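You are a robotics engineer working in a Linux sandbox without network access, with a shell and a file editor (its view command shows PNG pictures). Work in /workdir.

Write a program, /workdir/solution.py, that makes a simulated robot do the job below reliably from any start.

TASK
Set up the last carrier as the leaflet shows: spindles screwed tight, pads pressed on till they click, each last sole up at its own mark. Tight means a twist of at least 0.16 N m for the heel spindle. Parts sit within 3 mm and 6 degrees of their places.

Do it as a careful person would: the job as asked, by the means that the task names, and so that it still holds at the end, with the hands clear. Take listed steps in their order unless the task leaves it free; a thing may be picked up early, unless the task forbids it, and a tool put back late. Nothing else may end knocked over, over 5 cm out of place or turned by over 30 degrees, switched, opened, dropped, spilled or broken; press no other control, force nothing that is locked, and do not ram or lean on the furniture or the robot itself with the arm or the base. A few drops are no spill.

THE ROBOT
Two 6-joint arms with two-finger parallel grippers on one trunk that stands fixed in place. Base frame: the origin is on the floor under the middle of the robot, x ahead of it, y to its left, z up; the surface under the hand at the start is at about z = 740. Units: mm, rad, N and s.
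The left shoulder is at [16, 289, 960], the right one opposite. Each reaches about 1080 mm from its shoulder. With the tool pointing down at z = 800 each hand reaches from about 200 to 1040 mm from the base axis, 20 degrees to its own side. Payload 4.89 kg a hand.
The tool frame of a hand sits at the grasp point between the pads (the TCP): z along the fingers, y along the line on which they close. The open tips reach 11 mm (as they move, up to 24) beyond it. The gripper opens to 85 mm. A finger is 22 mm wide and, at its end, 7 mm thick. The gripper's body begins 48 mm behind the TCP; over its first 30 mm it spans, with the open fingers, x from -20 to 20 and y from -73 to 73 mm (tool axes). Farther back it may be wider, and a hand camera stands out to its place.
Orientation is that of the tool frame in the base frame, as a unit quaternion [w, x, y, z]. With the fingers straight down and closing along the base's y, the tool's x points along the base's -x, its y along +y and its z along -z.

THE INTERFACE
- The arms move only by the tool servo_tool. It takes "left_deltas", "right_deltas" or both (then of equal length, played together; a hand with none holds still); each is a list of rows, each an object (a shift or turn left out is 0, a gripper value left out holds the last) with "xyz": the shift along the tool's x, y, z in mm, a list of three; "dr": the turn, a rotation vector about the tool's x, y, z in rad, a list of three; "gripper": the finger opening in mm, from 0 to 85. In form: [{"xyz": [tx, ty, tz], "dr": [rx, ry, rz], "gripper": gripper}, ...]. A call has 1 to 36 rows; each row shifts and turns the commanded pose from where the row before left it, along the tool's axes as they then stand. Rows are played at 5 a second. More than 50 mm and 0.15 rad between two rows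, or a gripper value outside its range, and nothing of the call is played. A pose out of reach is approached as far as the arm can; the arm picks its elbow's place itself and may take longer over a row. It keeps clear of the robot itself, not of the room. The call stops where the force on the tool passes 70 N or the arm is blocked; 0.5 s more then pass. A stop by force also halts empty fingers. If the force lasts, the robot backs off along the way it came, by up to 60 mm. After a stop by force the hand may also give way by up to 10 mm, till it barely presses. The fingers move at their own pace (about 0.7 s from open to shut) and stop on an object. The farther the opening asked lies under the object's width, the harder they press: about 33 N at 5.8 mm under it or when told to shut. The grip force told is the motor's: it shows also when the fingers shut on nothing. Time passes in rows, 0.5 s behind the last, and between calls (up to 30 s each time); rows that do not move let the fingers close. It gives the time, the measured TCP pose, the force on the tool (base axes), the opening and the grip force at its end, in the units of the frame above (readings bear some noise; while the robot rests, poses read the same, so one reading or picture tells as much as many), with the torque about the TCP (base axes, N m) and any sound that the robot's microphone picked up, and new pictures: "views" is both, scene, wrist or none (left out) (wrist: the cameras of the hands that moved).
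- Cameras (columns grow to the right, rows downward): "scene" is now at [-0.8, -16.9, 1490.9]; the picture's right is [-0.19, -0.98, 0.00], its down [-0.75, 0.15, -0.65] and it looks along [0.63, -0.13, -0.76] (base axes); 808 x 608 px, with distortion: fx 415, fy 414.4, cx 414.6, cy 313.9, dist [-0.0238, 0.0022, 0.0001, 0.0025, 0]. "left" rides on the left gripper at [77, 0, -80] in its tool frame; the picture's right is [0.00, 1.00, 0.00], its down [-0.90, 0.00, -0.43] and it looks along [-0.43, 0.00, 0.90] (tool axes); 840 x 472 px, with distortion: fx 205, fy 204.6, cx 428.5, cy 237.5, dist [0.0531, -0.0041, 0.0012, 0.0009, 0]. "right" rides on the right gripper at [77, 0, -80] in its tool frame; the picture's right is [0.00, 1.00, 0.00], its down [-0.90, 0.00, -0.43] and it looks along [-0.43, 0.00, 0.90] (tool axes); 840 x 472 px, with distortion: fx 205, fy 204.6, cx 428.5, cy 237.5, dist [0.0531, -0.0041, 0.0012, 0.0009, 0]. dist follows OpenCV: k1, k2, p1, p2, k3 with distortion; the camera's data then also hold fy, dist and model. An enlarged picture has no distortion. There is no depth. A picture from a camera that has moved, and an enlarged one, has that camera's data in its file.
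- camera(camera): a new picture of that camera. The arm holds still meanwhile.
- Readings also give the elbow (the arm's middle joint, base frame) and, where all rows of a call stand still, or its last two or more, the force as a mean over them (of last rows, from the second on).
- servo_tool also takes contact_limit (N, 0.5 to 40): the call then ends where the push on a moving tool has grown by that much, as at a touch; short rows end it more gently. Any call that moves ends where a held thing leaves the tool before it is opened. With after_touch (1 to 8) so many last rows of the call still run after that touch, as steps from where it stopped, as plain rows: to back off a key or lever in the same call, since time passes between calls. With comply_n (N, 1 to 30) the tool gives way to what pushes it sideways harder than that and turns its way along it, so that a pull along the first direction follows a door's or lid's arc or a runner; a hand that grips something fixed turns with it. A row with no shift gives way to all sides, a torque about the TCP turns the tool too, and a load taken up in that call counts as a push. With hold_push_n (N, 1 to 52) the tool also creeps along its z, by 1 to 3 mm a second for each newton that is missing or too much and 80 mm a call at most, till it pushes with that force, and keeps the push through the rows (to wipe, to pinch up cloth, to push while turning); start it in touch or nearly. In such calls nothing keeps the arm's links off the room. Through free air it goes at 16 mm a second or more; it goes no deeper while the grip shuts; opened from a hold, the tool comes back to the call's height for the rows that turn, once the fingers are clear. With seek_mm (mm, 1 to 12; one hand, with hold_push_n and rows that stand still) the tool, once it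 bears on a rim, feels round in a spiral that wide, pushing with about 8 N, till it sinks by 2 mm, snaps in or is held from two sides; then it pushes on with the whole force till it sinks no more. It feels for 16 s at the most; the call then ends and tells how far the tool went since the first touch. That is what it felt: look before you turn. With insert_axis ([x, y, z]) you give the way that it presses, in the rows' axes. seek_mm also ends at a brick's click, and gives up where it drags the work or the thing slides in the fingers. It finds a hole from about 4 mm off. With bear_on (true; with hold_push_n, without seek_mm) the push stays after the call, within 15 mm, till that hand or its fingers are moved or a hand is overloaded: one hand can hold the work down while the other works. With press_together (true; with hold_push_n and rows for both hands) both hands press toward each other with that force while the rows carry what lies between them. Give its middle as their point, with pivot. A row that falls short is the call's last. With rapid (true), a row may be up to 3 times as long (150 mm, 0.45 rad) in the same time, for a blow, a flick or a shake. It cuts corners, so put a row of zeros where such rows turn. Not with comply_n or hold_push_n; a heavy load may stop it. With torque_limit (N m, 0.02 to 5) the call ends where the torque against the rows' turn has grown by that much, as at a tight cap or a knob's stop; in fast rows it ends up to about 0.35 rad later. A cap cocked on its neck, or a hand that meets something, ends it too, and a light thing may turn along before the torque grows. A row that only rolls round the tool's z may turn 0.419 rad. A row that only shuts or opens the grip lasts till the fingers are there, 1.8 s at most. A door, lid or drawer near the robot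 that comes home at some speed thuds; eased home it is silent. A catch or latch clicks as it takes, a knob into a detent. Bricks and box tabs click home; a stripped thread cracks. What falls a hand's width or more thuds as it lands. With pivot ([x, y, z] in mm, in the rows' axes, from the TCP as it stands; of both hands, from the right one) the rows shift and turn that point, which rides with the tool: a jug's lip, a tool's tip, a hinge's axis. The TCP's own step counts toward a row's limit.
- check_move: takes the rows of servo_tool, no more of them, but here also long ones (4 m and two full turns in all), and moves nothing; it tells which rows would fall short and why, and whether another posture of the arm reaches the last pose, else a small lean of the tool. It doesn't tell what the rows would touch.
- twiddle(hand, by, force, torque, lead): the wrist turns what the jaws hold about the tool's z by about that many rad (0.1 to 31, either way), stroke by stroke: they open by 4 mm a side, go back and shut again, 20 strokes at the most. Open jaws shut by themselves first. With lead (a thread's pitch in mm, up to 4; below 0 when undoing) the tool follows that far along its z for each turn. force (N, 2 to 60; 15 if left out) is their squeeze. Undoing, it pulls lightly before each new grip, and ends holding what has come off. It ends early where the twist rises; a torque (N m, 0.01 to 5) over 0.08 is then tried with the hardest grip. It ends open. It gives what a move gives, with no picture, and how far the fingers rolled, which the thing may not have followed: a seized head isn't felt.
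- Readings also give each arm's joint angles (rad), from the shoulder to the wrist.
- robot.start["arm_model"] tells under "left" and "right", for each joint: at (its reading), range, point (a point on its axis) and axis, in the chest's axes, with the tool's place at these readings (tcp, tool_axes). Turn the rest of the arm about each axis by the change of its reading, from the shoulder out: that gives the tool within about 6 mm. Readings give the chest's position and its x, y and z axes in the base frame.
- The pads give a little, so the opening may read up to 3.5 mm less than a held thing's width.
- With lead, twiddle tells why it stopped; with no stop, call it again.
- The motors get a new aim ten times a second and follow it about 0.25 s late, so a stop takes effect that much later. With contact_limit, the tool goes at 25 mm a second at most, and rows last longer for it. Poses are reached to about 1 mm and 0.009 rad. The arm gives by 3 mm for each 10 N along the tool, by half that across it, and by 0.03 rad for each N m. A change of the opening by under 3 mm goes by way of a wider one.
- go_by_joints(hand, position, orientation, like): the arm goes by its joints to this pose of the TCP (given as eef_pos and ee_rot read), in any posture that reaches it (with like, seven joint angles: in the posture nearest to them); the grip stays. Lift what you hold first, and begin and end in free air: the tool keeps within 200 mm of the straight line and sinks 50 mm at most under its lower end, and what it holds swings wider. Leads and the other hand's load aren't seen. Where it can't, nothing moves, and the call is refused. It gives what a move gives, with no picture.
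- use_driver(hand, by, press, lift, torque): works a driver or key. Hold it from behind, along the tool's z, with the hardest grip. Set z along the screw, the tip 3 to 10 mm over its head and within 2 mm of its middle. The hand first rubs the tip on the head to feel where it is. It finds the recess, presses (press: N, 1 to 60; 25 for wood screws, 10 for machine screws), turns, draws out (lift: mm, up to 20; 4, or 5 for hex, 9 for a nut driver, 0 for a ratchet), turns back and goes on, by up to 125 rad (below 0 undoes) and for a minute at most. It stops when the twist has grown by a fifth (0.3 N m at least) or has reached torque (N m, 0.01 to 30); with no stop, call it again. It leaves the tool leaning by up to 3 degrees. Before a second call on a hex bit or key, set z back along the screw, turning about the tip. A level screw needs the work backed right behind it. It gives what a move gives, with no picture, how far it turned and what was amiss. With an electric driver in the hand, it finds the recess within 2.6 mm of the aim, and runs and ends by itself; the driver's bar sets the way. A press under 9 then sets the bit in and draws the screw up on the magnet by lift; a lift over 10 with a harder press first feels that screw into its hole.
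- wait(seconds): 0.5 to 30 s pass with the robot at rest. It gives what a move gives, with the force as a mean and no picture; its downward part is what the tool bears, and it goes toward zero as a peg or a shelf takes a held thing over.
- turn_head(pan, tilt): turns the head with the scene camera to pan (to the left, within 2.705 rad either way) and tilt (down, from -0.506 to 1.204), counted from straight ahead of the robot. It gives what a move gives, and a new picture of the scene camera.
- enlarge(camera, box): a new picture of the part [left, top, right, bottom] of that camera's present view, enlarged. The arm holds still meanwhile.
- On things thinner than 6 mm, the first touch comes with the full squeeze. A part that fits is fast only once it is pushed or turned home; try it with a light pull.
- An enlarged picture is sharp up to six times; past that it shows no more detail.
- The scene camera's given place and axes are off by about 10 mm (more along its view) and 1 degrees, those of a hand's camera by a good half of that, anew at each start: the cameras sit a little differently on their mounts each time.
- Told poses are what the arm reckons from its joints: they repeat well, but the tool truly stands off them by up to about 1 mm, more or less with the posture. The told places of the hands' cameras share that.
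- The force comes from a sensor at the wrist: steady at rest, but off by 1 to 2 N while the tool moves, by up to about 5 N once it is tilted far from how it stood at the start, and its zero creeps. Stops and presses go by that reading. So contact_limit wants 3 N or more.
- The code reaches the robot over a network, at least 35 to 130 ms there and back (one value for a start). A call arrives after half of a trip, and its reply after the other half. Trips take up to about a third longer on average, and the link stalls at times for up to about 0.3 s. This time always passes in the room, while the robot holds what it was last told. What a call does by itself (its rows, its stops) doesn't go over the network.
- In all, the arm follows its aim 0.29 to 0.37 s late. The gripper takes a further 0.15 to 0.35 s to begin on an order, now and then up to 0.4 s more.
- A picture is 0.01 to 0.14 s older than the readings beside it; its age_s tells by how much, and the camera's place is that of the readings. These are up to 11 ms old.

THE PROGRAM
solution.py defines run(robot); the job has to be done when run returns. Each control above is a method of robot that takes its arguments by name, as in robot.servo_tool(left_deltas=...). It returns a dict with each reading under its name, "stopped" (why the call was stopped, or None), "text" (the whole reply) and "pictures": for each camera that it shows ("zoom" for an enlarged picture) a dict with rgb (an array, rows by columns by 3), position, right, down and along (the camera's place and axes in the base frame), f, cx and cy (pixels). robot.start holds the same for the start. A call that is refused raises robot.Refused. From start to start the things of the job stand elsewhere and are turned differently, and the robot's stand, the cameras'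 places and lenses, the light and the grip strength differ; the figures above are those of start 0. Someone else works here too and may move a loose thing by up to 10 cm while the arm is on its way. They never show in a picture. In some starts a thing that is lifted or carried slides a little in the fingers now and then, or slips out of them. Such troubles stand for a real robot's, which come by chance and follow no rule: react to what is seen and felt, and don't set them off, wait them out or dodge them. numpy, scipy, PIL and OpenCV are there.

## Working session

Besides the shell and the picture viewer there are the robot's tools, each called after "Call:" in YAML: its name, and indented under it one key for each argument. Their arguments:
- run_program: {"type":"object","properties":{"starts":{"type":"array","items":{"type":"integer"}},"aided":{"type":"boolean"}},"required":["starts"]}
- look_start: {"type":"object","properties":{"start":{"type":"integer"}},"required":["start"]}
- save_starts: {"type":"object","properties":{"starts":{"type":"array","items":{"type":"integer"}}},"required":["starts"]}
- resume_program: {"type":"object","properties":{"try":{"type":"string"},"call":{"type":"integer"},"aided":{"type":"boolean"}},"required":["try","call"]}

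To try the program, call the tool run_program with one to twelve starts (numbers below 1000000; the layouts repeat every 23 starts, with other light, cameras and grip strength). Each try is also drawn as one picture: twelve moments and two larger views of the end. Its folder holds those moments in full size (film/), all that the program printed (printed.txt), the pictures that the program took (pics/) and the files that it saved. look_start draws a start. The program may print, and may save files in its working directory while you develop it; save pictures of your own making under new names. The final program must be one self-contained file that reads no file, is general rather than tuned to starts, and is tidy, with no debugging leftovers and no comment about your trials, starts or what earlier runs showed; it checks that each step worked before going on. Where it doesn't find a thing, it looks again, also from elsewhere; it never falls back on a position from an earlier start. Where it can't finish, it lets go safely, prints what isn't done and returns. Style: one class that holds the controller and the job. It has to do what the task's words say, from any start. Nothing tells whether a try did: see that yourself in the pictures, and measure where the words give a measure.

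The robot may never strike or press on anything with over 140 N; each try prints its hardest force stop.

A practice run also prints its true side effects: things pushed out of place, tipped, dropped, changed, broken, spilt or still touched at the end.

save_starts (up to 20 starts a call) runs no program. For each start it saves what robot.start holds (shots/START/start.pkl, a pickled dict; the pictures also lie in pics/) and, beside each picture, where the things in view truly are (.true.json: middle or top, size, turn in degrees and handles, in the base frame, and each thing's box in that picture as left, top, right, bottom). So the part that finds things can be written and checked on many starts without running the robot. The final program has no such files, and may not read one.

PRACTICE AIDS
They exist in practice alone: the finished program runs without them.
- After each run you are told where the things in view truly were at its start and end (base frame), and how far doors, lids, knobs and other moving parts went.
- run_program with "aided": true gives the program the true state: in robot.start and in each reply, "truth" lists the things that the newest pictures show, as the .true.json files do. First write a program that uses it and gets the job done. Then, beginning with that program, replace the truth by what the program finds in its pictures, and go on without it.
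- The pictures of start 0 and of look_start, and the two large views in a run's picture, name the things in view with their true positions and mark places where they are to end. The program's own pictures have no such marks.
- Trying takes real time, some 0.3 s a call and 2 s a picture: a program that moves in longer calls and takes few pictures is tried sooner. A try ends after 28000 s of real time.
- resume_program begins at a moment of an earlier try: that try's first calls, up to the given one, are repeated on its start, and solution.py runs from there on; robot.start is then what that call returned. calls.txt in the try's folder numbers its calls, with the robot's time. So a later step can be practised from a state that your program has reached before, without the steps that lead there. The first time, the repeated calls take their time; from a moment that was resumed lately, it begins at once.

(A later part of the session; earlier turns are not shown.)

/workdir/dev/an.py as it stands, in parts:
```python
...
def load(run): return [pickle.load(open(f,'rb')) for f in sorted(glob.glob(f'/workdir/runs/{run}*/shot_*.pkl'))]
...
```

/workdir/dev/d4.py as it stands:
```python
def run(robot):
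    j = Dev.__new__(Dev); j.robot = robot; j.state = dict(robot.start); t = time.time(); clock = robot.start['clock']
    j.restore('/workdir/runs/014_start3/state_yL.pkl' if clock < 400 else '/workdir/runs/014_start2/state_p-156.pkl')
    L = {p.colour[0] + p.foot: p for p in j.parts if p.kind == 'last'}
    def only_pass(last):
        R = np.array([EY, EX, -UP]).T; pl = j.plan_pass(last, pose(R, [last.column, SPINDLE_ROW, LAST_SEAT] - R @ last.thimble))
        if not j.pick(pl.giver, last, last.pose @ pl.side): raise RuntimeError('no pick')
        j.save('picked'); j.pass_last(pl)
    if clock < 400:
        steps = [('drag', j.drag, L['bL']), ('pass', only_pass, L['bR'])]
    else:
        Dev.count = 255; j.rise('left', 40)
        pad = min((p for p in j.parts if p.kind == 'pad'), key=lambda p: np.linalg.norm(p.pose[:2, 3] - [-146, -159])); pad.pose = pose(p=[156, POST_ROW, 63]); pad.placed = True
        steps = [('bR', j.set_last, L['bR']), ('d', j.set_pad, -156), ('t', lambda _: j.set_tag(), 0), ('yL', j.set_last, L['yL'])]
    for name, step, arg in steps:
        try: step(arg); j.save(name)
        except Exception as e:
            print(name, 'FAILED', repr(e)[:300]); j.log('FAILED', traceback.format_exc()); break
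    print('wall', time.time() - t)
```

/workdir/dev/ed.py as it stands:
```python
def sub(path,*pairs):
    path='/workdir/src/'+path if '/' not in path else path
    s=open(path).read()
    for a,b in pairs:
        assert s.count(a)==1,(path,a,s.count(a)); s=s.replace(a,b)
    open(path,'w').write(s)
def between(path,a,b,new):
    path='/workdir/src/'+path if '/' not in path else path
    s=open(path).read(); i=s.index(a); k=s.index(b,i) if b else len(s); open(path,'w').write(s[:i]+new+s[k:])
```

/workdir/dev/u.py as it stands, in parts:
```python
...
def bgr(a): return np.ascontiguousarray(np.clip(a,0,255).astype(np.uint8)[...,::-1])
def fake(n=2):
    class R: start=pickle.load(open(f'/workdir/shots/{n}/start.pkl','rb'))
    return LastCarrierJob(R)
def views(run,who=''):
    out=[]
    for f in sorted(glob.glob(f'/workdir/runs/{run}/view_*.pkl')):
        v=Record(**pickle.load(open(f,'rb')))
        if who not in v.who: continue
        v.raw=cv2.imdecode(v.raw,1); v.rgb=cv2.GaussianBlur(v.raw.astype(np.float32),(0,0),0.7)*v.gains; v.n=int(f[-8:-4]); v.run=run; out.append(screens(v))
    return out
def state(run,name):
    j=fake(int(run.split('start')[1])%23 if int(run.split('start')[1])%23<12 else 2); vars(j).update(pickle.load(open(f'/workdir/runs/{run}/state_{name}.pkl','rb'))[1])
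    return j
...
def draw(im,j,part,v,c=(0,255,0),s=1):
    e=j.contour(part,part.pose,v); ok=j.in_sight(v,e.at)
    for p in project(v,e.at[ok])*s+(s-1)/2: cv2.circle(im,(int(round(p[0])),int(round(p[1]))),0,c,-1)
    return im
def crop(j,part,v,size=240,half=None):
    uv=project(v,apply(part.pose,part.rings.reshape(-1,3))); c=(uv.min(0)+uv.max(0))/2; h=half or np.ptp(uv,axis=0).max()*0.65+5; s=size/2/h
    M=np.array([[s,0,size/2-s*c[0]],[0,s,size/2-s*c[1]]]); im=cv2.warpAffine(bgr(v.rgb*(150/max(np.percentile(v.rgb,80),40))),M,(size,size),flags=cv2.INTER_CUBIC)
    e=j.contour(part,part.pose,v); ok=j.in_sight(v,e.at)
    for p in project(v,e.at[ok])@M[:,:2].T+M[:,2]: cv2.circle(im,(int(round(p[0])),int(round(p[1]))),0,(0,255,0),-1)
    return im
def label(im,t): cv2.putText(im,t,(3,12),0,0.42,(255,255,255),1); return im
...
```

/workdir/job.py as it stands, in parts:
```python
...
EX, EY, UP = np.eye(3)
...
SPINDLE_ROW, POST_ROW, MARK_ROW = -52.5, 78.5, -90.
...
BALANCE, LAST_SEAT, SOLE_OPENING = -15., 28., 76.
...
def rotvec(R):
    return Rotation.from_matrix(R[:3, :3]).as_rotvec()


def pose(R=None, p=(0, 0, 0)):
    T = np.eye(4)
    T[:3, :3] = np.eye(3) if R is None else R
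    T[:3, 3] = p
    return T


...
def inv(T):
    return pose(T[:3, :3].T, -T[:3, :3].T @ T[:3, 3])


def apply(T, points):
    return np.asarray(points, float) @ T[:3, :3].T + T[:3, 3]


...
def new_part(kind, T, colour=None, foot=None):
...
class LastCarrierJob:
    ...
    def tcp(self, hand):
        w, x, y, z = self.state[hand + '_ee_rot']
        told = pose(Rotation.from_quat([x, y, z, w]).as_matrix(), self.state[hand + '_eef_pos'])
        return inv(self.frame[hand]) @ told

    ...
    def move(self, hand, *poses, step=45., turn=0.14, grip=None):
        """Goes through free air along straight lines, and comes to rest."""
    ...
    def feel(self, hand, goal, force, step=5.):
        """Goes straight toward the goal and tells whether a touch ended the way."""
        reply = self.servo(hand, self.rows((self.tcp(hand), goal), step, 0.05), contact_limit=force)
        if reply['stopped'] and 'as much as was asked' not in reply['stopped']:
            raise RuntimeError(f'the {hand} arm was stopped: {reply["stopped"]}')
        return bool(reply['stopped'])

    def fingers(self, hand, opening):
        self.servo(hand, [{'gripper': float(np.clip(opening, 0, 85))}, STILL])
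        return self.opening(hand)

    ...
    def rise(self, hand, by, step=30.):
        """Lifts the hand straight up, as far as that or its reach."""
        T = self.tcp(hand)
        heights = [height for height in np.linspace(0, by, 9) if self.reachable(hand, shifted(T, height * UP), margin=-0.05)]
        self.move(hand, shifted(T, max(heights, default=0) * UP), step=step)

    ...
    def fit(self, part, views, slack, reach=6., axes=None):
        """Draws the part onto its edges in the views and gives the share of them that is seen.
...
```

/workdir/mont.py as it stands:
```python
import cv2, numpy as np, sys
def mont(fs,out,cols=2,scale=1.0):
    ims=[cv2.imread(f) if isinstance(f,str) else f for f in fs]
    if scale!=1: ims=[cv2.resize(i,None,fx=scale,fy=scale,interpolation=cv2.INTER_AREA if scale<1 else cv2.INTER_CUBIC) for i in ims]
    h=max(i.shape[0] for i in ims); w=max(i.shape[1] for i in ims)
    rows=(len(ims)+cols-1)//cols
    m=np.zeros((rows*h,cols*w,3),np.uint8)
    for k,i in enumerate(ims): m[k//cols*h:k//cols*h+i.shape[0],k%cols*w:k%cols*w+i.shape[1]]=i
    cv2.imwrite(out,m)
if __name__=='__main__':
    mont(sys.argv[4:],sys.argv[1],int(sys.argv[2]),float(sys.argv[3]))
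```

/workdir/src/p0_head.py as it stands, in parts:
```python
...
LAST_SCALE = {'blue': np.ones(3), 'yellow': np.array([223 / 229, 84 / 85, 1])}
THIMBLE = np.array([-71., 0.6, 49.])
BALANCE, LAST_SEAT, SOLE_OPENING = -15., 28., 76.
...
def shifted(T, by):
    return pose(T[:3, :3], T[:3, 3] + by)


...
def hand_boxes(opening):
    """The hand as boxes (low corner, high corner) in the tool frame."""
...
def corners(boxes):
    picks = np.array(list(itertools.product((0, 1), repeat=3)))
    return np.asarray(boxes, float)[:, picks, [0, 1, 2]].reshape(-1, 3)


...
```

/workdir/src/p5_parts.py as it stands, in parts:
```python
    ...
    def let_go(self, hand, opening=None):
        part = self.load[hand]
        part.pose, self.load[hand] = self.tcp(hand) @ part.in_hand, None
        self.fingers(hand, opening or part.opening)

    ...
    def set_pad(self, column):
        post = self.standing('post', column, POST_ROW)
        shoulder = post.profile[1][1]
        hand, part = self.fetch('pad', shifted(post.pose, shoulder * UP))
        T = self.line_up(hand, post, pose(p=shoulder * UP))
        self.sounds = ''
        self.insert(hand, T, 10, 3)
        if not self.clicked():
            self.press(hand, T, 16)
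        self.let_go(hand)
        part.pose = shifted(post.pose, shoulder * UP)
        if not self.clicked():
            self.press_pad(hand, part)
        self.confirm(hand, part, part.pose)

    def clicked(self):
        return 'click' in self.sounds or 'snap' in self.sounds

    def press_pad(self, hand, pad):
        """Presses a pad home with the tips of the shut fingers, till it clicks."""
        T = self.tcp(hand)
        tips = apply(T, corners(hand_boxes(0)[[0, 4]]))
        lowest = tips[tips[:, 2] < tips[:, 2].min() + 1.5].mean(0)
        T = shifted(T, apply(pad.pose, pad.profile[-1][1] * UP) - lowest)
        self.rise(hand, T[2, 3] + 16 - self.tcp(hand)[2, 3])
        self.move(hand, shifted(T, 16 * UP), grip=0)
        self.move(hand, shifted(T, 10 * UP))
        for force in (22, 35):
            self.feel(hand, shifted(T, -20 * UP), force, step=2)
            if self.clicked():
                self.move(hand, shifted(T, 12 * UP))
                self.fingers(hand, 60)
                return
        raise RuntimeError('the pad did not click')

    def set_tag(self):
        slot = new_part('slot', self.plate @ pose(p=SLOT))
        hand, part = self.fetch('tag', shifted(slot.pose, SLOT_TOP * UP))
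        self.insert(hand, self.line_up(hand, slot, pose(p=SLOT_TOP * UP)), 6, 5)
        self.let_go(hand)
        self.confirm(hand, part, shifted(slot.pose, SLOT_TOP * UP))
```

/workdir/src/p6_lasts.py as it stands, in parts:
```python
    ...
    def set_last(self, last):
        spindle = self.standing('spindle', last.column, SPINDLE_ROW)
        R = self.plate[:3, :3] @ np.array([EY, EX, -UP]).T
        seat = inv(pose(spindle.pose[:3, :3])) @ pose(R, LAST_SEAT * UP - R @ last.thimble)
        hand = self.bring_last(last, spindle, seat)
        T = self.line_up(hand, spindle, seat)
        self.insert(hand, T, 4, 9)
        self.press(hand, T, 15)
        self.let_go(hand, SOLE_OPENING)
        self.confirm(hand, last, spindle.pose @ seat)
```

```bash
cd /workdir && ./lg 017_start2 256 999 '' m
```

```text
256 rise/move l 4 [156.5 77.1 143.7] F [0.7 -0.8 -1.3] M [0.12 -0.05 0.04] w 0.0 26.3
257 travel/move r 8 [1001.8 154.9 360.1] F [1 -0.8 0.4] M [0.11 0.04 0.01] w 85.3 0.0
258 travel/move l 17 [155.4 -10.2 151.0] F [0.7 -0.4 0.2] M [0.04 0.07 -0.01] w 85.3 0.0
259 look left inspect/view_of
 fit inspect spindle 0.79 [155.66 -53.2 0] moved [-0.11 0.75 0] [0 0 0]
260 travel/move l 25 [-354.1 -656.3 361.6] F [0.8 -1 0.2] M [0.07 0.04 0.01] w 85.3 0.2
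261 travel/move r 23 [296.5 24.8 121.4] F [-0.1 -1.2 0.5] M [0.11 0.08 0.02] w 85.3 0.2
262 look right approach/view_of
 fit settle last 0.98 [280.31 4.13 18.43] moved [-0.13 0.1 0.12] [0 0 0]
263 approach/move r 6 [296.4 23.1 76.5] F [0.1 -0.7 1.3] M [0.15 0.08 0.03] w 85.3 0.1
264 pick/feel r 10 {7} [296.6 23.2 28.8] F [0.4 -0.9 1.6] M [0.18 0.11 0.03] w 85.3 0.0
265 pick/move r 3 [296.3 22.9 27.8] F [0.5 -1 1.3] M [0.13 0.09 0.03] w 85.3 0.1
266 take/fingers r 2 [295.7 24.0 29.5] F [-0.2 0 3.8] M [0.22 0.16 0] w 58.3 32.7
267 rise/move r 9 [296.4 23.7 78.4] F [0.4 -1.1 -4.6] M [0.36 0.01 0.04] w 58.3 32.6
268 travel/move r 21 [347.0 -35.2 234.2] F [1 -3.7 -6.3] M [-0.13 -0.06 -0.4] w 58.3 32.9
269 travel/move l 27 [290.3 -39.9 315.5] F [1.4 -0.9 -0.4] M [0.15 0.16 0.02] w 76.0 0.1
270 look right pass_last/measure_last
271 look left pass_last/measure_last
 sight measure_last last 0.82 in tool [21.38 15.52 10.16] moved [1.86 0.95 0.24] [0.06 0.02 0]
272 pass_last/move l 5 [295.8 -34.3 277.6] F [1.1 -0.5 -0.3] M [0.12 0.11 0.04] w 76.3 0.1
273 pass_last/feel l 9 {6} [301.3 -36.3 237.0] F [0.6 -0.4 0.6] M [0.07 0.07 0.01] w 76.0 0.1
274 pass_last/fingers l 2 [301.3 -36.2 237.0] F [0.9 0 1.3] M [0.8 0.12 0.02] w 65.5 33.2
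275 pass_last/fingers r 2 [347.0 -35.2 234.2] F [1.2 -3.6 -2.3] M [-0.04 0.07 -0.42] w 70.9 0.1
276 pass_last/move r 9 [382.4 47.3 234.2] F [0.9 -3.5 -1] M [-0.1 0.09 -0.41] w 70.9 0.0
277 pass_last/fingers r 2 [382.3 47.3 234.2] F [0.8 -3.7 -1.1] M [-0.12 0.09 -0.41] w 85.3 0.0
278 look left pass_last/measure_last
279 look right pass_last/measure_last
 sight measure_last last 0.92 in tool [-24.18 -0.1 27.62] moved [-0.28 0.08 0.51] [0.01 0 0]
280 travel/move r 23 [1001.3 155.2 360.4] F [1.1 -1.3 0.5] M [0.12 0.05 -0.01] w 85.3 0.1
281 travel/move l 15 [155.3 -9.7 186.2] F [1 -0.9 0.3] M [0.01 0.19 -0.01] w 65.5 33.0
282 look left set_last/line_up
 sight check_hold last 0.77 in tool [-23.99 0.02 27.88] moved [0.19 0.12 0.25] [0 0.01 0]
 sight check_hold last 0.85 in tool [-23.18 -0.42 27.63] moved [1 -0.33 -0.01] [0.01 0 0]
283 line_up/move l 3 [154.4 -10.3 186.3] F [1.1 -0.4 0] M [-0.01 0.08 -0.01] w 65.5 33.6
284 line_up/feel l 7 {6} [155.8 -10.2 151.9] F [0.6 -1.1 0.2] M [0.11 0.09 0.02] w 65.5 32.9
285 insert/move l 4 [155.4 -10.2 150.1] F [0.6 -1.1 0.8] M [0.09 0.08 0.01] w 65.5 32.8
286 insert/feel l 27 {4} [155.2 -9.1 140.3] F [0.1 1.9 0.2] M [0.33 0.17 -0.02] w 65.5 33.3 TOUCH9 
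287 insert/seek l 3 {'hold_push_n': 10, 'seek_mm': 6} [154.6 -6.2 109.9] F [0.5 1.4 4.5] M [0.16 0.1 0.03] w 65.5 32.8 the left tool went since the first touch: [1.2, -0.8, -29.0] stopped in row 3 (left hand): it sank and bears again, or is held from two sides
288 press/feel l 9 {15} [154.9 -6.5 109.2] F [1.3 -5.1 1.4] M [0.2 0.17 0.02] w 65.5 33.3 TOUCH7 
289 let_go/fingers l 2 [154.2 -5.4 107.3] F [0.6 -1.5 0.9] M [0.09 0.11 0.03] w 75.6 0.1
290 rise/move l 5 [154.4 -5.4 171.9] F [0.4 -1.2 0.1] M [0.13 0.02 -0.02] w 75.6 0.1
291 look left confirm/view_of
 fit confirm last 0.36 [153.98 18.6 77.01] moved [-1.08 0.82 0] [0 0 0.01]
FAILED Traceback (most recent call last):
```

View /workdir/runs/017_start2/film.png

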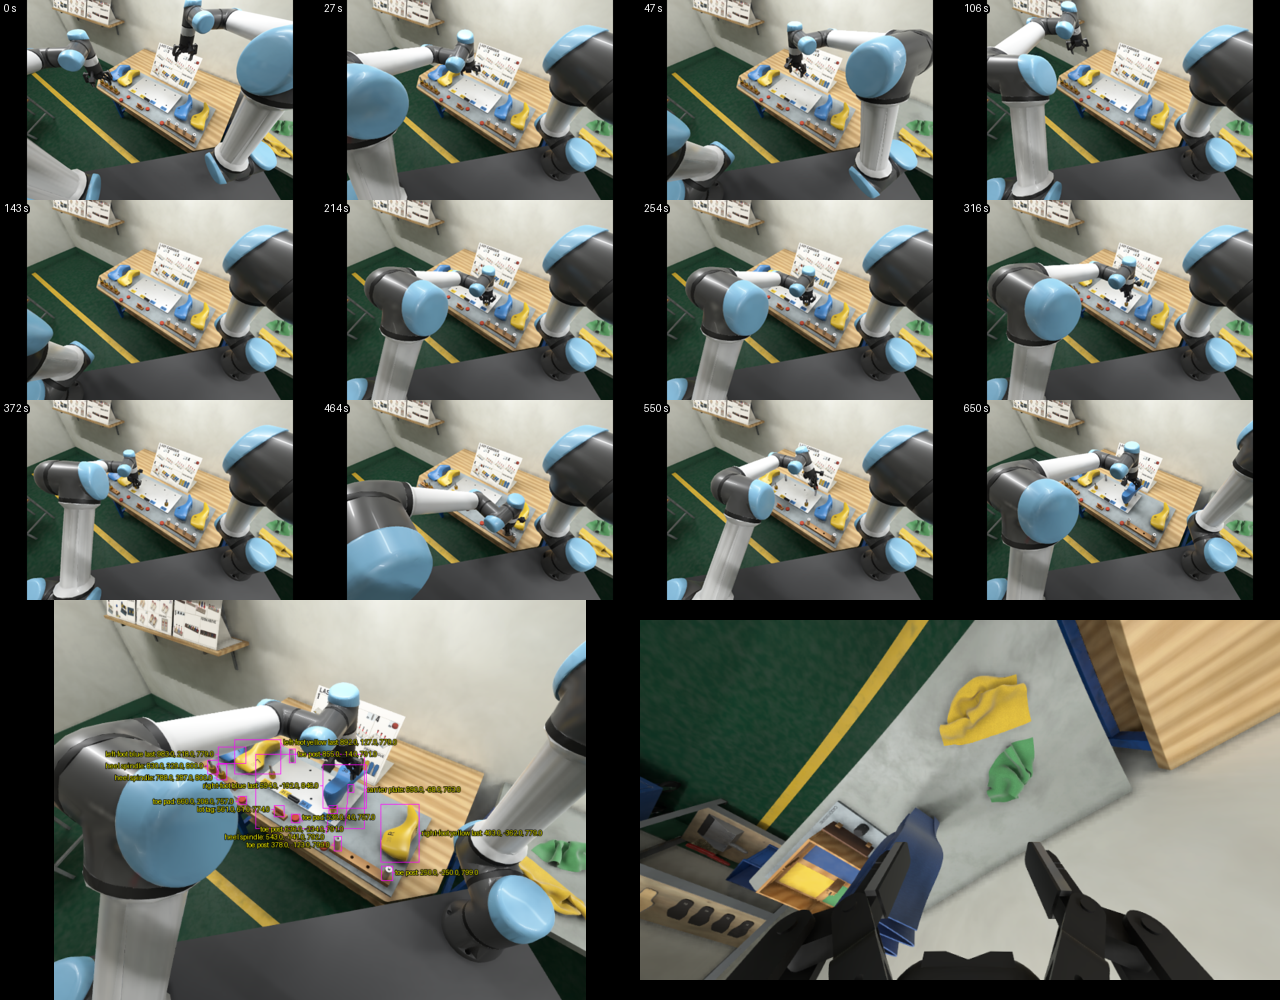

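```bash
cd /workdir && ls runs/017_start2 runs/017_start2/film | tr '\n' ' '; cd dev; python3 - <<'E'
from u import *
vs=views('017_start2'); j=state('014_start2','p-156')
v=vs[-1]; print(v.n,[ (t['name'],t.get('centre'),t.get('size'),{k:x for k,x in t.items() if k not in('name','centre','size','box')}) for t in v.truth if 'blue' in t['name']])
last=new_part('last',pose(np.array([EY,EX,-UP]).T,[155.5,19.5,85]),'blue','R')
q=j.fit(last,[v],[3,3,8,.1,.1,.1],6); print(q,last.pose[:3,3],rotvec(last.pose@inv(pose(np.array([EY,EX,-UP]).T))))
im=draw(bgr(v.rgb),j,last,v); cv2.imwrite('/workdir/pics/a.png',np.vstack([bgr(vs[-2].rgb),im]))
E
```

```text
runs/017_start2: calls.txt film film.png fits.pkl log.txt pics printed.txt solution.py view_0259.pkl view_0262.pkl view_0270.pkl view_0271.pkl view_0278.pkl view_0279.pkl view_0282.pkl view_0291.pkl  runs/017_start2/film: 00_0s.png 01_27s.png 02_47s.png 03_106s.png 04_143s.png 05_214s.png 06_254s.png 07_316s.png 08_372s.png 09_464s.png 10_550s.png 11_650s.png # NOTES (keep up to date)
291 [('left-foot blue last', [983.0, 218.0, 779.0], [229.0, 85.0, 100.0], {'yaw': -53.0, 'tilt': 102, 'foot_top_z': [715.0, 844.0]}), ('right-foot blue last', [594.0, -192.0, 846.0], [229.0, 85.0, 100.0], {'yaw': -45.0, 'tilt': 178, 'foot_top_z': [792.0, 901.0]})]
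0.8102241374032765 [154.44  19.48  84.85] [-0.04 -0.01  0.01]
```

View /workdir/pics/a.png

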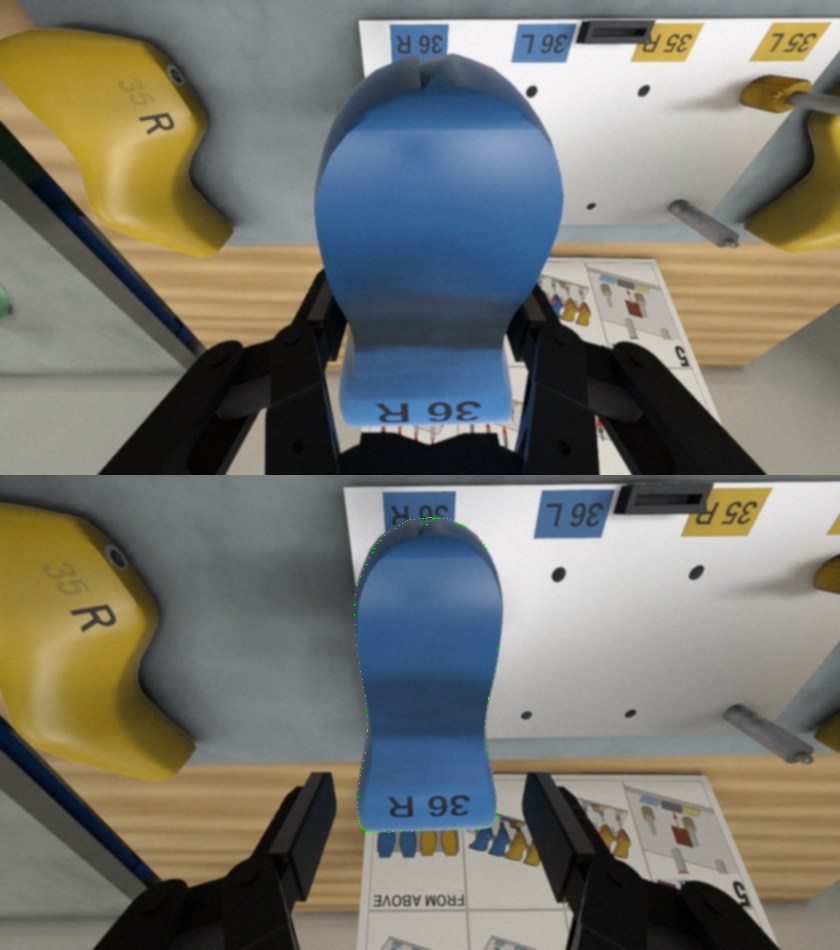

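```bash
cd /workdir && ls pics runs/002_start1 runs/003_start1/pics runs/004_start2/pics | tr '\n' ' ' | cut -c1-1500; echo; cat runs/017_start2/calls.txt | tail -8 | cut -c1-250; cd dev; python3 - <<'E'
from u import *
j=fake(); 
for c in ('blue','yellow'):
  last=new_part('last',np.eye(4),c,'R'); R=np.array([EY,EX,-UP]).T; T=pose(R,[0,SPINDLE_ROW,LAST_SEAT]-R@last.thimble)
  P=apply(T,last.rings.reshape(-1,3)); r=np.linalg.norm(P[:,:2]-[0,POST_ROW],axis=1); m=r<15
  padz=63+np.interp(r[m],[0,4,10,15],[15.8,15.8,14.2,11.8]); print(c,'gap to pad',(P[m,2]-padz).min())
  r=np.linalg.norm(P[:,:2]-[0,SPINDLE_ROW],axis=1); m=r<14; print('lowest over knob',P[m,2].min())
E
```

```text
pics: a.png b.png b2.png m0.png m1.png m2.png  runs/002_start1: pics  runs/003_start1/pics: 000_left.json 000_left.png 000_right.json 000_right.png 000_scene.json 000_scene.png 001_scene.json 001_scene.png 002_zoom.json 002_zoom.png 003_zoom.json 003_zoom.png 004_zoom.json 004_zoom.png 005_zoom.json 005_zoom.png 006_zoom.json 006_zoom.png 007_zoom.json 007_zoom.png 008_zoom.json 008_zoom.png 009_zoom.json 009_zoom.png 010_zoom.json 010_zoom.png  runs/004_start2/pics: 000_left.json 000_left.png 000_right.json 000_right.png 000_scene.json 000_scene.png 007_left.json 007_left.png 008_zoom.json 008_zoom.png 011_left.json 011_left.png 012_zoom.json 012_zoom.png 014_left.json 014_left.png 015_zoom.json 015_zoom.png 018_left.json 018_left.png 019_zoom.json 019_zoom.png 021_left.json 021_left.png 022_zoom.json 022_zoom.png 024_zoom.json 024_zoom.png 026_zoom.json 026_zoom.png 029_zoom.json 029_zoom.png 031_zoom.json 031_zoom.png 035_zoom.json 035_zoom.png 037_zoom.json 037_zoom.png 040_zoom.json 040_zoom.png 042_zoom.json 042_zoom.png 044_zoom.json 044_zoom.png 047_zoom.json 047_zoom.png 050_zoom.json 050_zoom.png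 052_zoom.json 052_zoom.png 

284 636.5 s servo_tool
285 638.0 s servo_tool
286 640.3 s servo_tool
287 644.3 s servo_tool
288 646.2 s servo_tool
289 648.5 s servo_tool
290 650.2 s servo_tool
291 650.3 s enlarge
blue gap to pad 1.8982443974006884
lowest over knob 27.437344049867356
yellow gap to pad 1.5413636674938829
lowest over knob 27.437344049867356
```

```bash
cd /workdir && python3 mont.py pics/a.png 3 0.5 runs/003_start1/pics/00[2-9]_zoom.png runs/003_start1/pics/010_zoom.png
```

```text
(no output)
```

View /workdir/pics/a.png

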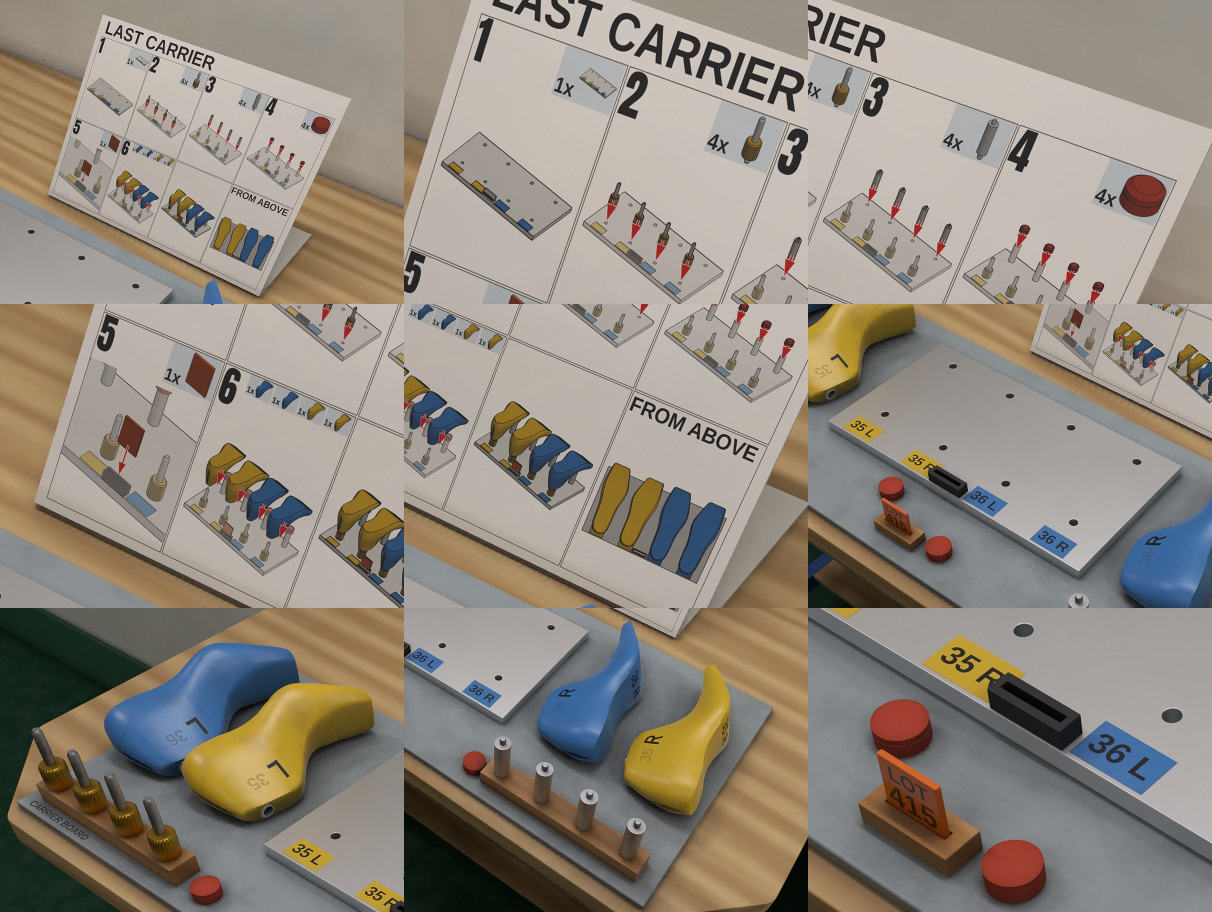

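```bash
cd /workdir/dev && python3 - <<'E'
from ed import *
between('p5_parts.py','    def press_pad(self, hand, pad):','    def set_tag(self):','''    def press_on(self, hand, point, forces, done):
        """Presses on a point with the tips of the shut fingers, harder each time, till done(tips' height)."""
        T = self.tcp(hand)
        tips = apply(T, corners(hand_boxes(0)[[0, 4]]))
        lowest = tips[tips[:, 2] < tips[:, 2].min() + 1.5].mean(0)
        T = shifted(T, point - lowest)
        self.rise(hand, max(0, T[2, 3] + 28 - self.tcp(hand)[2, 3]))
        self.move(hand, shifted(T, 28 * UP), grip=0)
        self.move(hand, shifted(T, 20 * UP))
        for force in forces:
            self.feel(hand, shifted(T, -20 * UP), force, step=2)
            if done((self.tcp(hand) - T)[2, 3]):
                break
        else:
            force = None
        self.move(hand, shifted(T, 20 * UP))
        self.fingers(hand, 60)
        return force is not None

''')
sub('p5_parts.py',('''        if not self.clicked():
            self.press_pad(hand, part)
''','''        top = apply(part.pose, part.profile[-1][1] * UP)
        if not self.clicked() and not self.press_on(hand, top, (22, 35), lambda _: self.clicked()):
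            raise RuntimeError('the pad did not click')
'''))
sub('p6_lasts.py',('''        self.let_go(hand, SOLE_OPENING)
''','''        self.let_go(hand, SOLE_OPENING)
        heel = apply(spindle.pose @ seat, HEEL * np.sign(last.thimble[1]) ** np.array([0, 1, 0]))
        self.press_on(hand, heel, (12, 20, 30), lambda height: height < 1.5)
'''))
sub('p0_head.py',('THIMBLE = np.array([-71., 0.6, 49.])','THIMBLE, HEEL = np.array([-71., 0.6, 49.]), np.array([-78., 0., -48.])'))
sub('p6_lasts.py',("HEEL * np.sign(last.thimble[1]) ** np.array([0, 1, 0]))","HEEL)"))
sub('/workdir/dev/d4.py',("traceback.format_exc()); break","traceback.format_exc())\n        if any(j.load.values()): break"))
E
cd .. && ./build.sh dev/d4.py
```

```text
1639 solution.py
```

Call:
resume_program:
  try: "014_start2"
  call: 255
  aided: true

```text
start 2: the program ran to its end; ended at 789 s after 103 calls; force stops 1, the hardest at 74 N; side effects: carrier last0 is still touched; picture: runs/018_start2/film.png
truly, at the start (base frame, mm): carrier plate middle [690.0, -68.0, 763.0], turned -135.0 degrees; toe post middle [378.0, -123.0, 799.0], turned -135.0 degrees; left-foot yellow last middle [892.0, 127.0, 779.0], turned -53.0 degrees; toe post middle [335.0, -166.0, 799.0], turned -135.0 degrees; right-foot yellow last middle [403.0, -362.0, 779.0], turned -37.0 degrees; toe post middle [293.0, -208.0, 799.0], turned -135.0 degrees; left-foot blue last middle [984.0, 218.0, 779.0], turned -53.0 degrees; toe post middle [250.0, -250.0, 799.0], turned -135.0 degrees; right-foot blue last middle [496.0, -269.0, 779.0], turned -37.0 degrees; lot tag middle [561.0, 61.0, 774.0], turned -135.0 degrees; heel spindle middle [873.0, 372.0, 800.0], turned -135.0 degrees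; toe pad middle [660.0, 206.0, 757.0], turned 66.0 degrees; heel spindle middle [830.0, 329.0, 800.0], turned -135.0 degrees; toe pad middle [681.0, 148.0, 757.0], turned 176.0 degrees; heel spindle middle [788.0, 287.0, 800.0], turned -135.0 degrees; toe pad middle [536.0, 4.0, 757.0], turned 124.0 degrees
truly, at the end (base frame, mm): carrier plate middle [690.0, -68.0, 763.0], turned -135.0 degrees; toe post middle [378.0, -123.0, 799.0], turned -135.0 degrees; left-foot yellow last middle [443.0, -271.0, 973.0], turned -140.0 degrees; toe post middle [855.0, -14.0, 791.0], turned -105.0 degrees; right-foot yellow last middle [403.0, -362.0, 779.0], turned -37.0 degrees; toe post middle [636.0, -234.0, 791.0], turned -120.0 degrees; left-foot blue last middle [983.0, 218.0, 779.0], turned -53.0 degrees; toe post middle [250.0, -250.0, 799.0], turned -135.0 degrees; right-foot blue last middle [593.0, -191.0, 840.0], turned -44.0 degrees; lot tag middle [627.0, 7.0, 793.0], turned -135.0 degrees; heel spindle middle [543.0, -141.0, 792.0], turned 179.0 degrees; toe pad middle [855.0, -14.0, 832.0], turned 51.0 degrees; heel spindle middle [830.0, 329.0, 800.0], turned -135.0 degrees; toe pad middle [636.0, -234.0, 832.0], turned 115.0 degrees; heel spindle middle [788.0, 287.0, 800.0], turned -135.0 degrees; toe pad middle [536.0, 4.0, 757.0], turned 124.0 degrees
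bR 298 664; d 314 694; t 332 722; yL FAILED RuntimeError('the left arm was stopped: stopped in row 5 (left hand): the force on the tool passed its limit at 74 N (the readings are from after the stop) (hand on the other arm); the commanded pose is now the measured one')
wall 262.3259987831116
```

```bash
cd /workdir; ./lg 018_start2 284 999 '!travel|look|rise'
```

```text
284 line_up/feel l 8 {6} [155.5 -9.5 151.6] F [0.8 -0.9 0.3] w 65.5 32.8
285 insert/move l 4 [155.3 -10.6 149.6] F [0.8 -1 0.5] w 65.5 32.8
286 insert/feel l 27 {4} [154.9 -9.1 102.9] F [0.6 1.6 0.5] w 65.5 32.2 TOUCH27 
287 press/feel l 5 {15} [154.9 -8.9 102.5] F [2 0.1 13.8] w 65.5 33.3
288 let_go/fingers l 2 [154.9 -8.9 100.5] F [1.1 -1.3 0.7] w 76.0 0.1
290 press_on/move l 3 [155.2 -53.1 178.5] F [0.9 -1.5 -0.1] w 0.0 22.8
291 press_on/move l 3 [155.0 -53.4 170.5] F [0.8 -0.7 0.2] w 0.0 23.2
292 press_on/feel l 21 {12} [155.0 -52.8 152.1] F [0.7 -0.6 1] w 0.0 23.0 TOUCH14 
293 press_on/feel l 11 {20} [154.9 -52.6 152.0] F [1.7 -0.9 1.1] w 0.0 23.3 TOUCH7 
294 press_on/feel l 11 {30} [154.4 -52.1 151.8] F [0.4 -1.8 1.7] w 0.0 23.5 TOUCH9 
295 press_on/move l 3 [154.8 -53.1 170.1] F [0.9 -0.9 0.3] w 0.0 23.3
296 press_on/fingers l 2 [154.8 -53.1 170.0] F [0.8 -0.6 0.4] w 60.5 0.1
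 fit confirm last 0.92 [154.27 18.39 77.01] moved [-0.85 0.63 0] [0 0 0.01]
SAVED bR at call 298
 fit settle pad 0.99 [-173.07 -215.07 -12] moved [-1.38 0.86 0] [0 0 0]
301 approach/move l 7 [-171.7 -217.5 63.8] F [1.3 -0.4 0.8] w 43.9 0.1
302 pick/feel l 10 {7} [-172.2 -216.9 15.7] F [0.4 -1.3 0.8] w 44.3 0.0
303 pick/move l 3 [-171.9 -217.0 15.6] F [0.8 -0.4 0.7] w 44.3 0.0
304 take/fingers l 2 [-171.9 -217.0 15.6] F [0.7 -0.2 0.6] w 29.5 32.4
 sight check_hold pad 0.86 in tool [1.1 -0.28 27.83] moved [-0.02 -0.28 0.16] [0 0 0]
 fit line_up post 0.72 [-155.19 77.39 0] moved [-0.37 -1.68 0] [0 0 0]
308 line_up/move l 3 [-155.2 75.7 137.8] F [0.6 -0.4 -0.3] w 29.5 33.3
309 line_up/feel l 7 {6} [-154.4 75.2 106.0] F [0.7 -0.6 0.2] w 29.5 33.0
310 insert/move l 4 [-154.6 74.9 103.0] F [1 -0.3 0.1] w 29.5 33.3
311 insert/feel l 8 {10} [-155.2 75.5 90.4] F [-0.5 -0.4 4.4] w 29.5 32.8 heard: snap
312 let_go/fingers l 2 [-154.4 74.6 87.4] F [0.3 -0.4 2.1] w 43.9 0.1
 fit confirm pad 0.96 [-155.69 77.84 63] moved [-0.5 0.45 0] [0 0 0]
SAVED d at call 314
 fit settle tag 0.92 [0.69 -182.69 2] moved [0.07 0.33 0] [0 0 0.02]
317 approach/move l 5 [0.3 -182.8 84.1] F [1.4 -0.6 1.2] w 22.0 0.1
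318 pick/feel l 10 {7} [0.9 -182.3 36.4] F [1.1 0.1 0.5] w 22.0 0.0
319 pick/move l 3 [0.1 -182.6 36.2] F [1.1 -0.4 0.2] w 22.0 0.1
320 take/fingers l 2 [0.7 -182.9 36.1] F [0.7 0.9 0] w 4.0 29.0
 sight check_hold tag 0.50 in tool [0.63 0.89 34.1] moved [-0.03 0.88 -0.1] [0 0 0]
 sight check_hold tag 0.78 in tool [-8.55 1.02 52.55] moved [-3.96 0.92 19.17] [-0.01 -0.32 0]
 sight check_hold tag 0.80 in tool [-8.56 1.07 52.59] moved [-0.01 0.05 0.04] [0 0 0]
 sight check_hold tag 0.86 in tool [-18.87 1.28 74.95] moved [-8.43 0.2 23.13] [0 -0.12 0]
326 line_up/move l 4 [-7.2 -99.1 120.3] F [0.4 -1 -0.6] w 4.0 29.0
327 line_up/feel l 7 {6} [-8.3 -99.9 87.5] F [0.4 -0.9 -1] w 4.0 29.0
328 insert/move l 4 [-8.1 -99.9 86.3] F [0.8 -0.8 -0.5] w 4.0 29.0
329 insert/feel l 11 {6} [-8.1 -99.7 66.4] F [0.3 -0.6 0.2] w 4.0 29.2 TOUCH11 
330 let_go/fingers l 2 [-8.3 -99.7 66.4] F [0.2 -0.8 -0.3] w 22.0 0.1
 fit confirm tag 0.90 [0.47 -98.82 16] moved [0.47 1.18 0] [0 0 0]
SAVED t at call 332
 fit inspect spindle 0.71 [-156.63 -52.78 0] moved [-0.41 -0.13 0] [0 0 0]
 fit settle last 0.92 [-281.21 6.95 17.88] moved [-0.63 0.54 0.16] [0 0 0]
341 approach/move l 6 [-299.0 25.4 71.3] F [1.3 -0.2 1.5] w 85.3 0.0
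342 pick/feel l 10 {7} [-298.1 25.1 23.5] F [0.9 -0.1 1.1] w 85.3 0.1
343 pick/move l 3 [-298.8 24.9 23.8] F [1 -0.5 1.1] w 85.3 0.2
344 take/fingers l 2 [-297.8 25.6 25.4] F [1.3 0.4 2.5] w 58.0 32.9
 sight measure_last last 0.88 in tool [20.83 -13.85 5.72] moved [0.14 1.26 2.36] [-0.05 0.01 0.01]
350 pass_last/move r 5 [285.7 -38.9 275.8] F [0.3 -0.2 1.6] w 76.3 0.1
351 pass_last/feel r 8 {6} [302.0 -38.0 240.5] F [0.5 -0.8 1.7] w 76.3 0.0
352 pass_last/fingers r 2 [301.9 -38.2 240.6] F [0.2 -1.3 2.3] w 64.4 32.2
353 pass_last/fingers l 2 [347.3 -38.3 235.0] F [1.8 -1.5 -1.6] w 70.6 0.1
354 pass_last/move l 8 [365.4 -126.7 235.7] F [1.8 -1.8 -0.5] w 70.6 0.0
355 pass_last/fingers l 2 [365.3 -126.6 235.6] F [1.9 -1.5 -0.3] w 85.3 0.1
 sight measure_last last 0.93 in tool [15.18 -0.38 35.01] moved [-0.37 -0.44 0.2] [0.02 0.01 0.01]
FAILED Traceback (most recent call last):
```

```bash
cd /workdir && ./lg 018_start2 320 332 'travel|rise|look'; ./lg 018_start2 345 999 'travel|rise|look'; cd dev; python3 - <<'E'
from u import *
vs=[v for v in views('018_start2') if 316<=v.n<=332]; j=state('018_start2','t'); F=pickle.load(open('../runs/018_start2/fits.pkl','rb'))
ims=[]
for v in vs:
    for f in F:
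        if f[0]==v.n and f[2]=='tag':
            p=new_part('tag',f[5]); j.load['left']=p if f[1]=='sight' else None
            ims.append(label(crop(j,p,v,400,170),f'{v.n} {f[1]} {f[6]:.2f}'))
    print(v.n,[(t['centre'],t.get('tilt'),t['yaw']) for t in v.truth if 'tag' in t['name']],[(t['centre'],t.get('tilt'),t['yaw']) for t in v.truth if 'right-foot blue' in t['name']])
while len(ims)%3: ims.append(ims[0]*0)
cv2.imwrite('../pics/a.png',np.vstack([np.hstack(ims[i:i+3]) for i in range(0,len(ims),3)]))
E
```

```text
321 rise/move l 7 [0.9 -183.0 72.1] F [0.8 -0.6 -0.2] w 4.0 28.6
322 travel/move l 5 [-21.1 -99.8 102.9] F [0.9 -0.5 0.6] w 4.0 29.3
323 look left set_tag/line_up
324 travel/move l 5 [-44.1 -99.0 120.2] F [1.3 -0.6 -0.4] w 4.0 29.1
325 look left set_tag/line_up
331 rise/move l 5 [-8.3 -99.8 131.5] F [0.8 -0.2 -0.9] w 22.0 0.1
332 look left confirm/view_of
345 rise/move l 9 [-299.0 25.6 73.9] F [0.8 -0.4 -3.7] w 58.0 33.2
346 travel/move l 28 [347.1 -38.6 234.9] F [1.2 -1.9 -5.8] w 58.0 32.6
347 travel/move r 23 [266.6 -39.6 311.8] F [0.1 -1 2] w 76.3 0.1
348 look left pass_last/measure_last
349 look right pass_last/measure_last
356 look right pass_last/measure_last
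357 look left pass_last/measure_last
358 travel/move l 32 [291.1 -79.0 256.4] F [2.1 -1.6 -0.1] w 85.7 0.1 stops so far: 1, the hardest at 74 N stopped in row 5 (left hand): the force on the tool passed its limit at 74 N (the readings are from after the stop) (hand on the other arm); the commande
316 [([561.0, 61.0, 774.0], 0, -135.0)] [([592.0, -191.0, 840.0], 180, -44.0)]
323 [([635.0, 18.0, 841.0], 0, -134.0)] [([592.0, -191.0, 840.0], 180, -44.0)]
325 [([647.0, 28.0, 859.0], 18, -135.0)] [([592.0, -191.0, 840.0], 180, -44.0)]
332 [([627.0, 7.0, 793.0], 64, -135.0)] [([593.0, -191.0, 840.0], 180, -44.0)]
```

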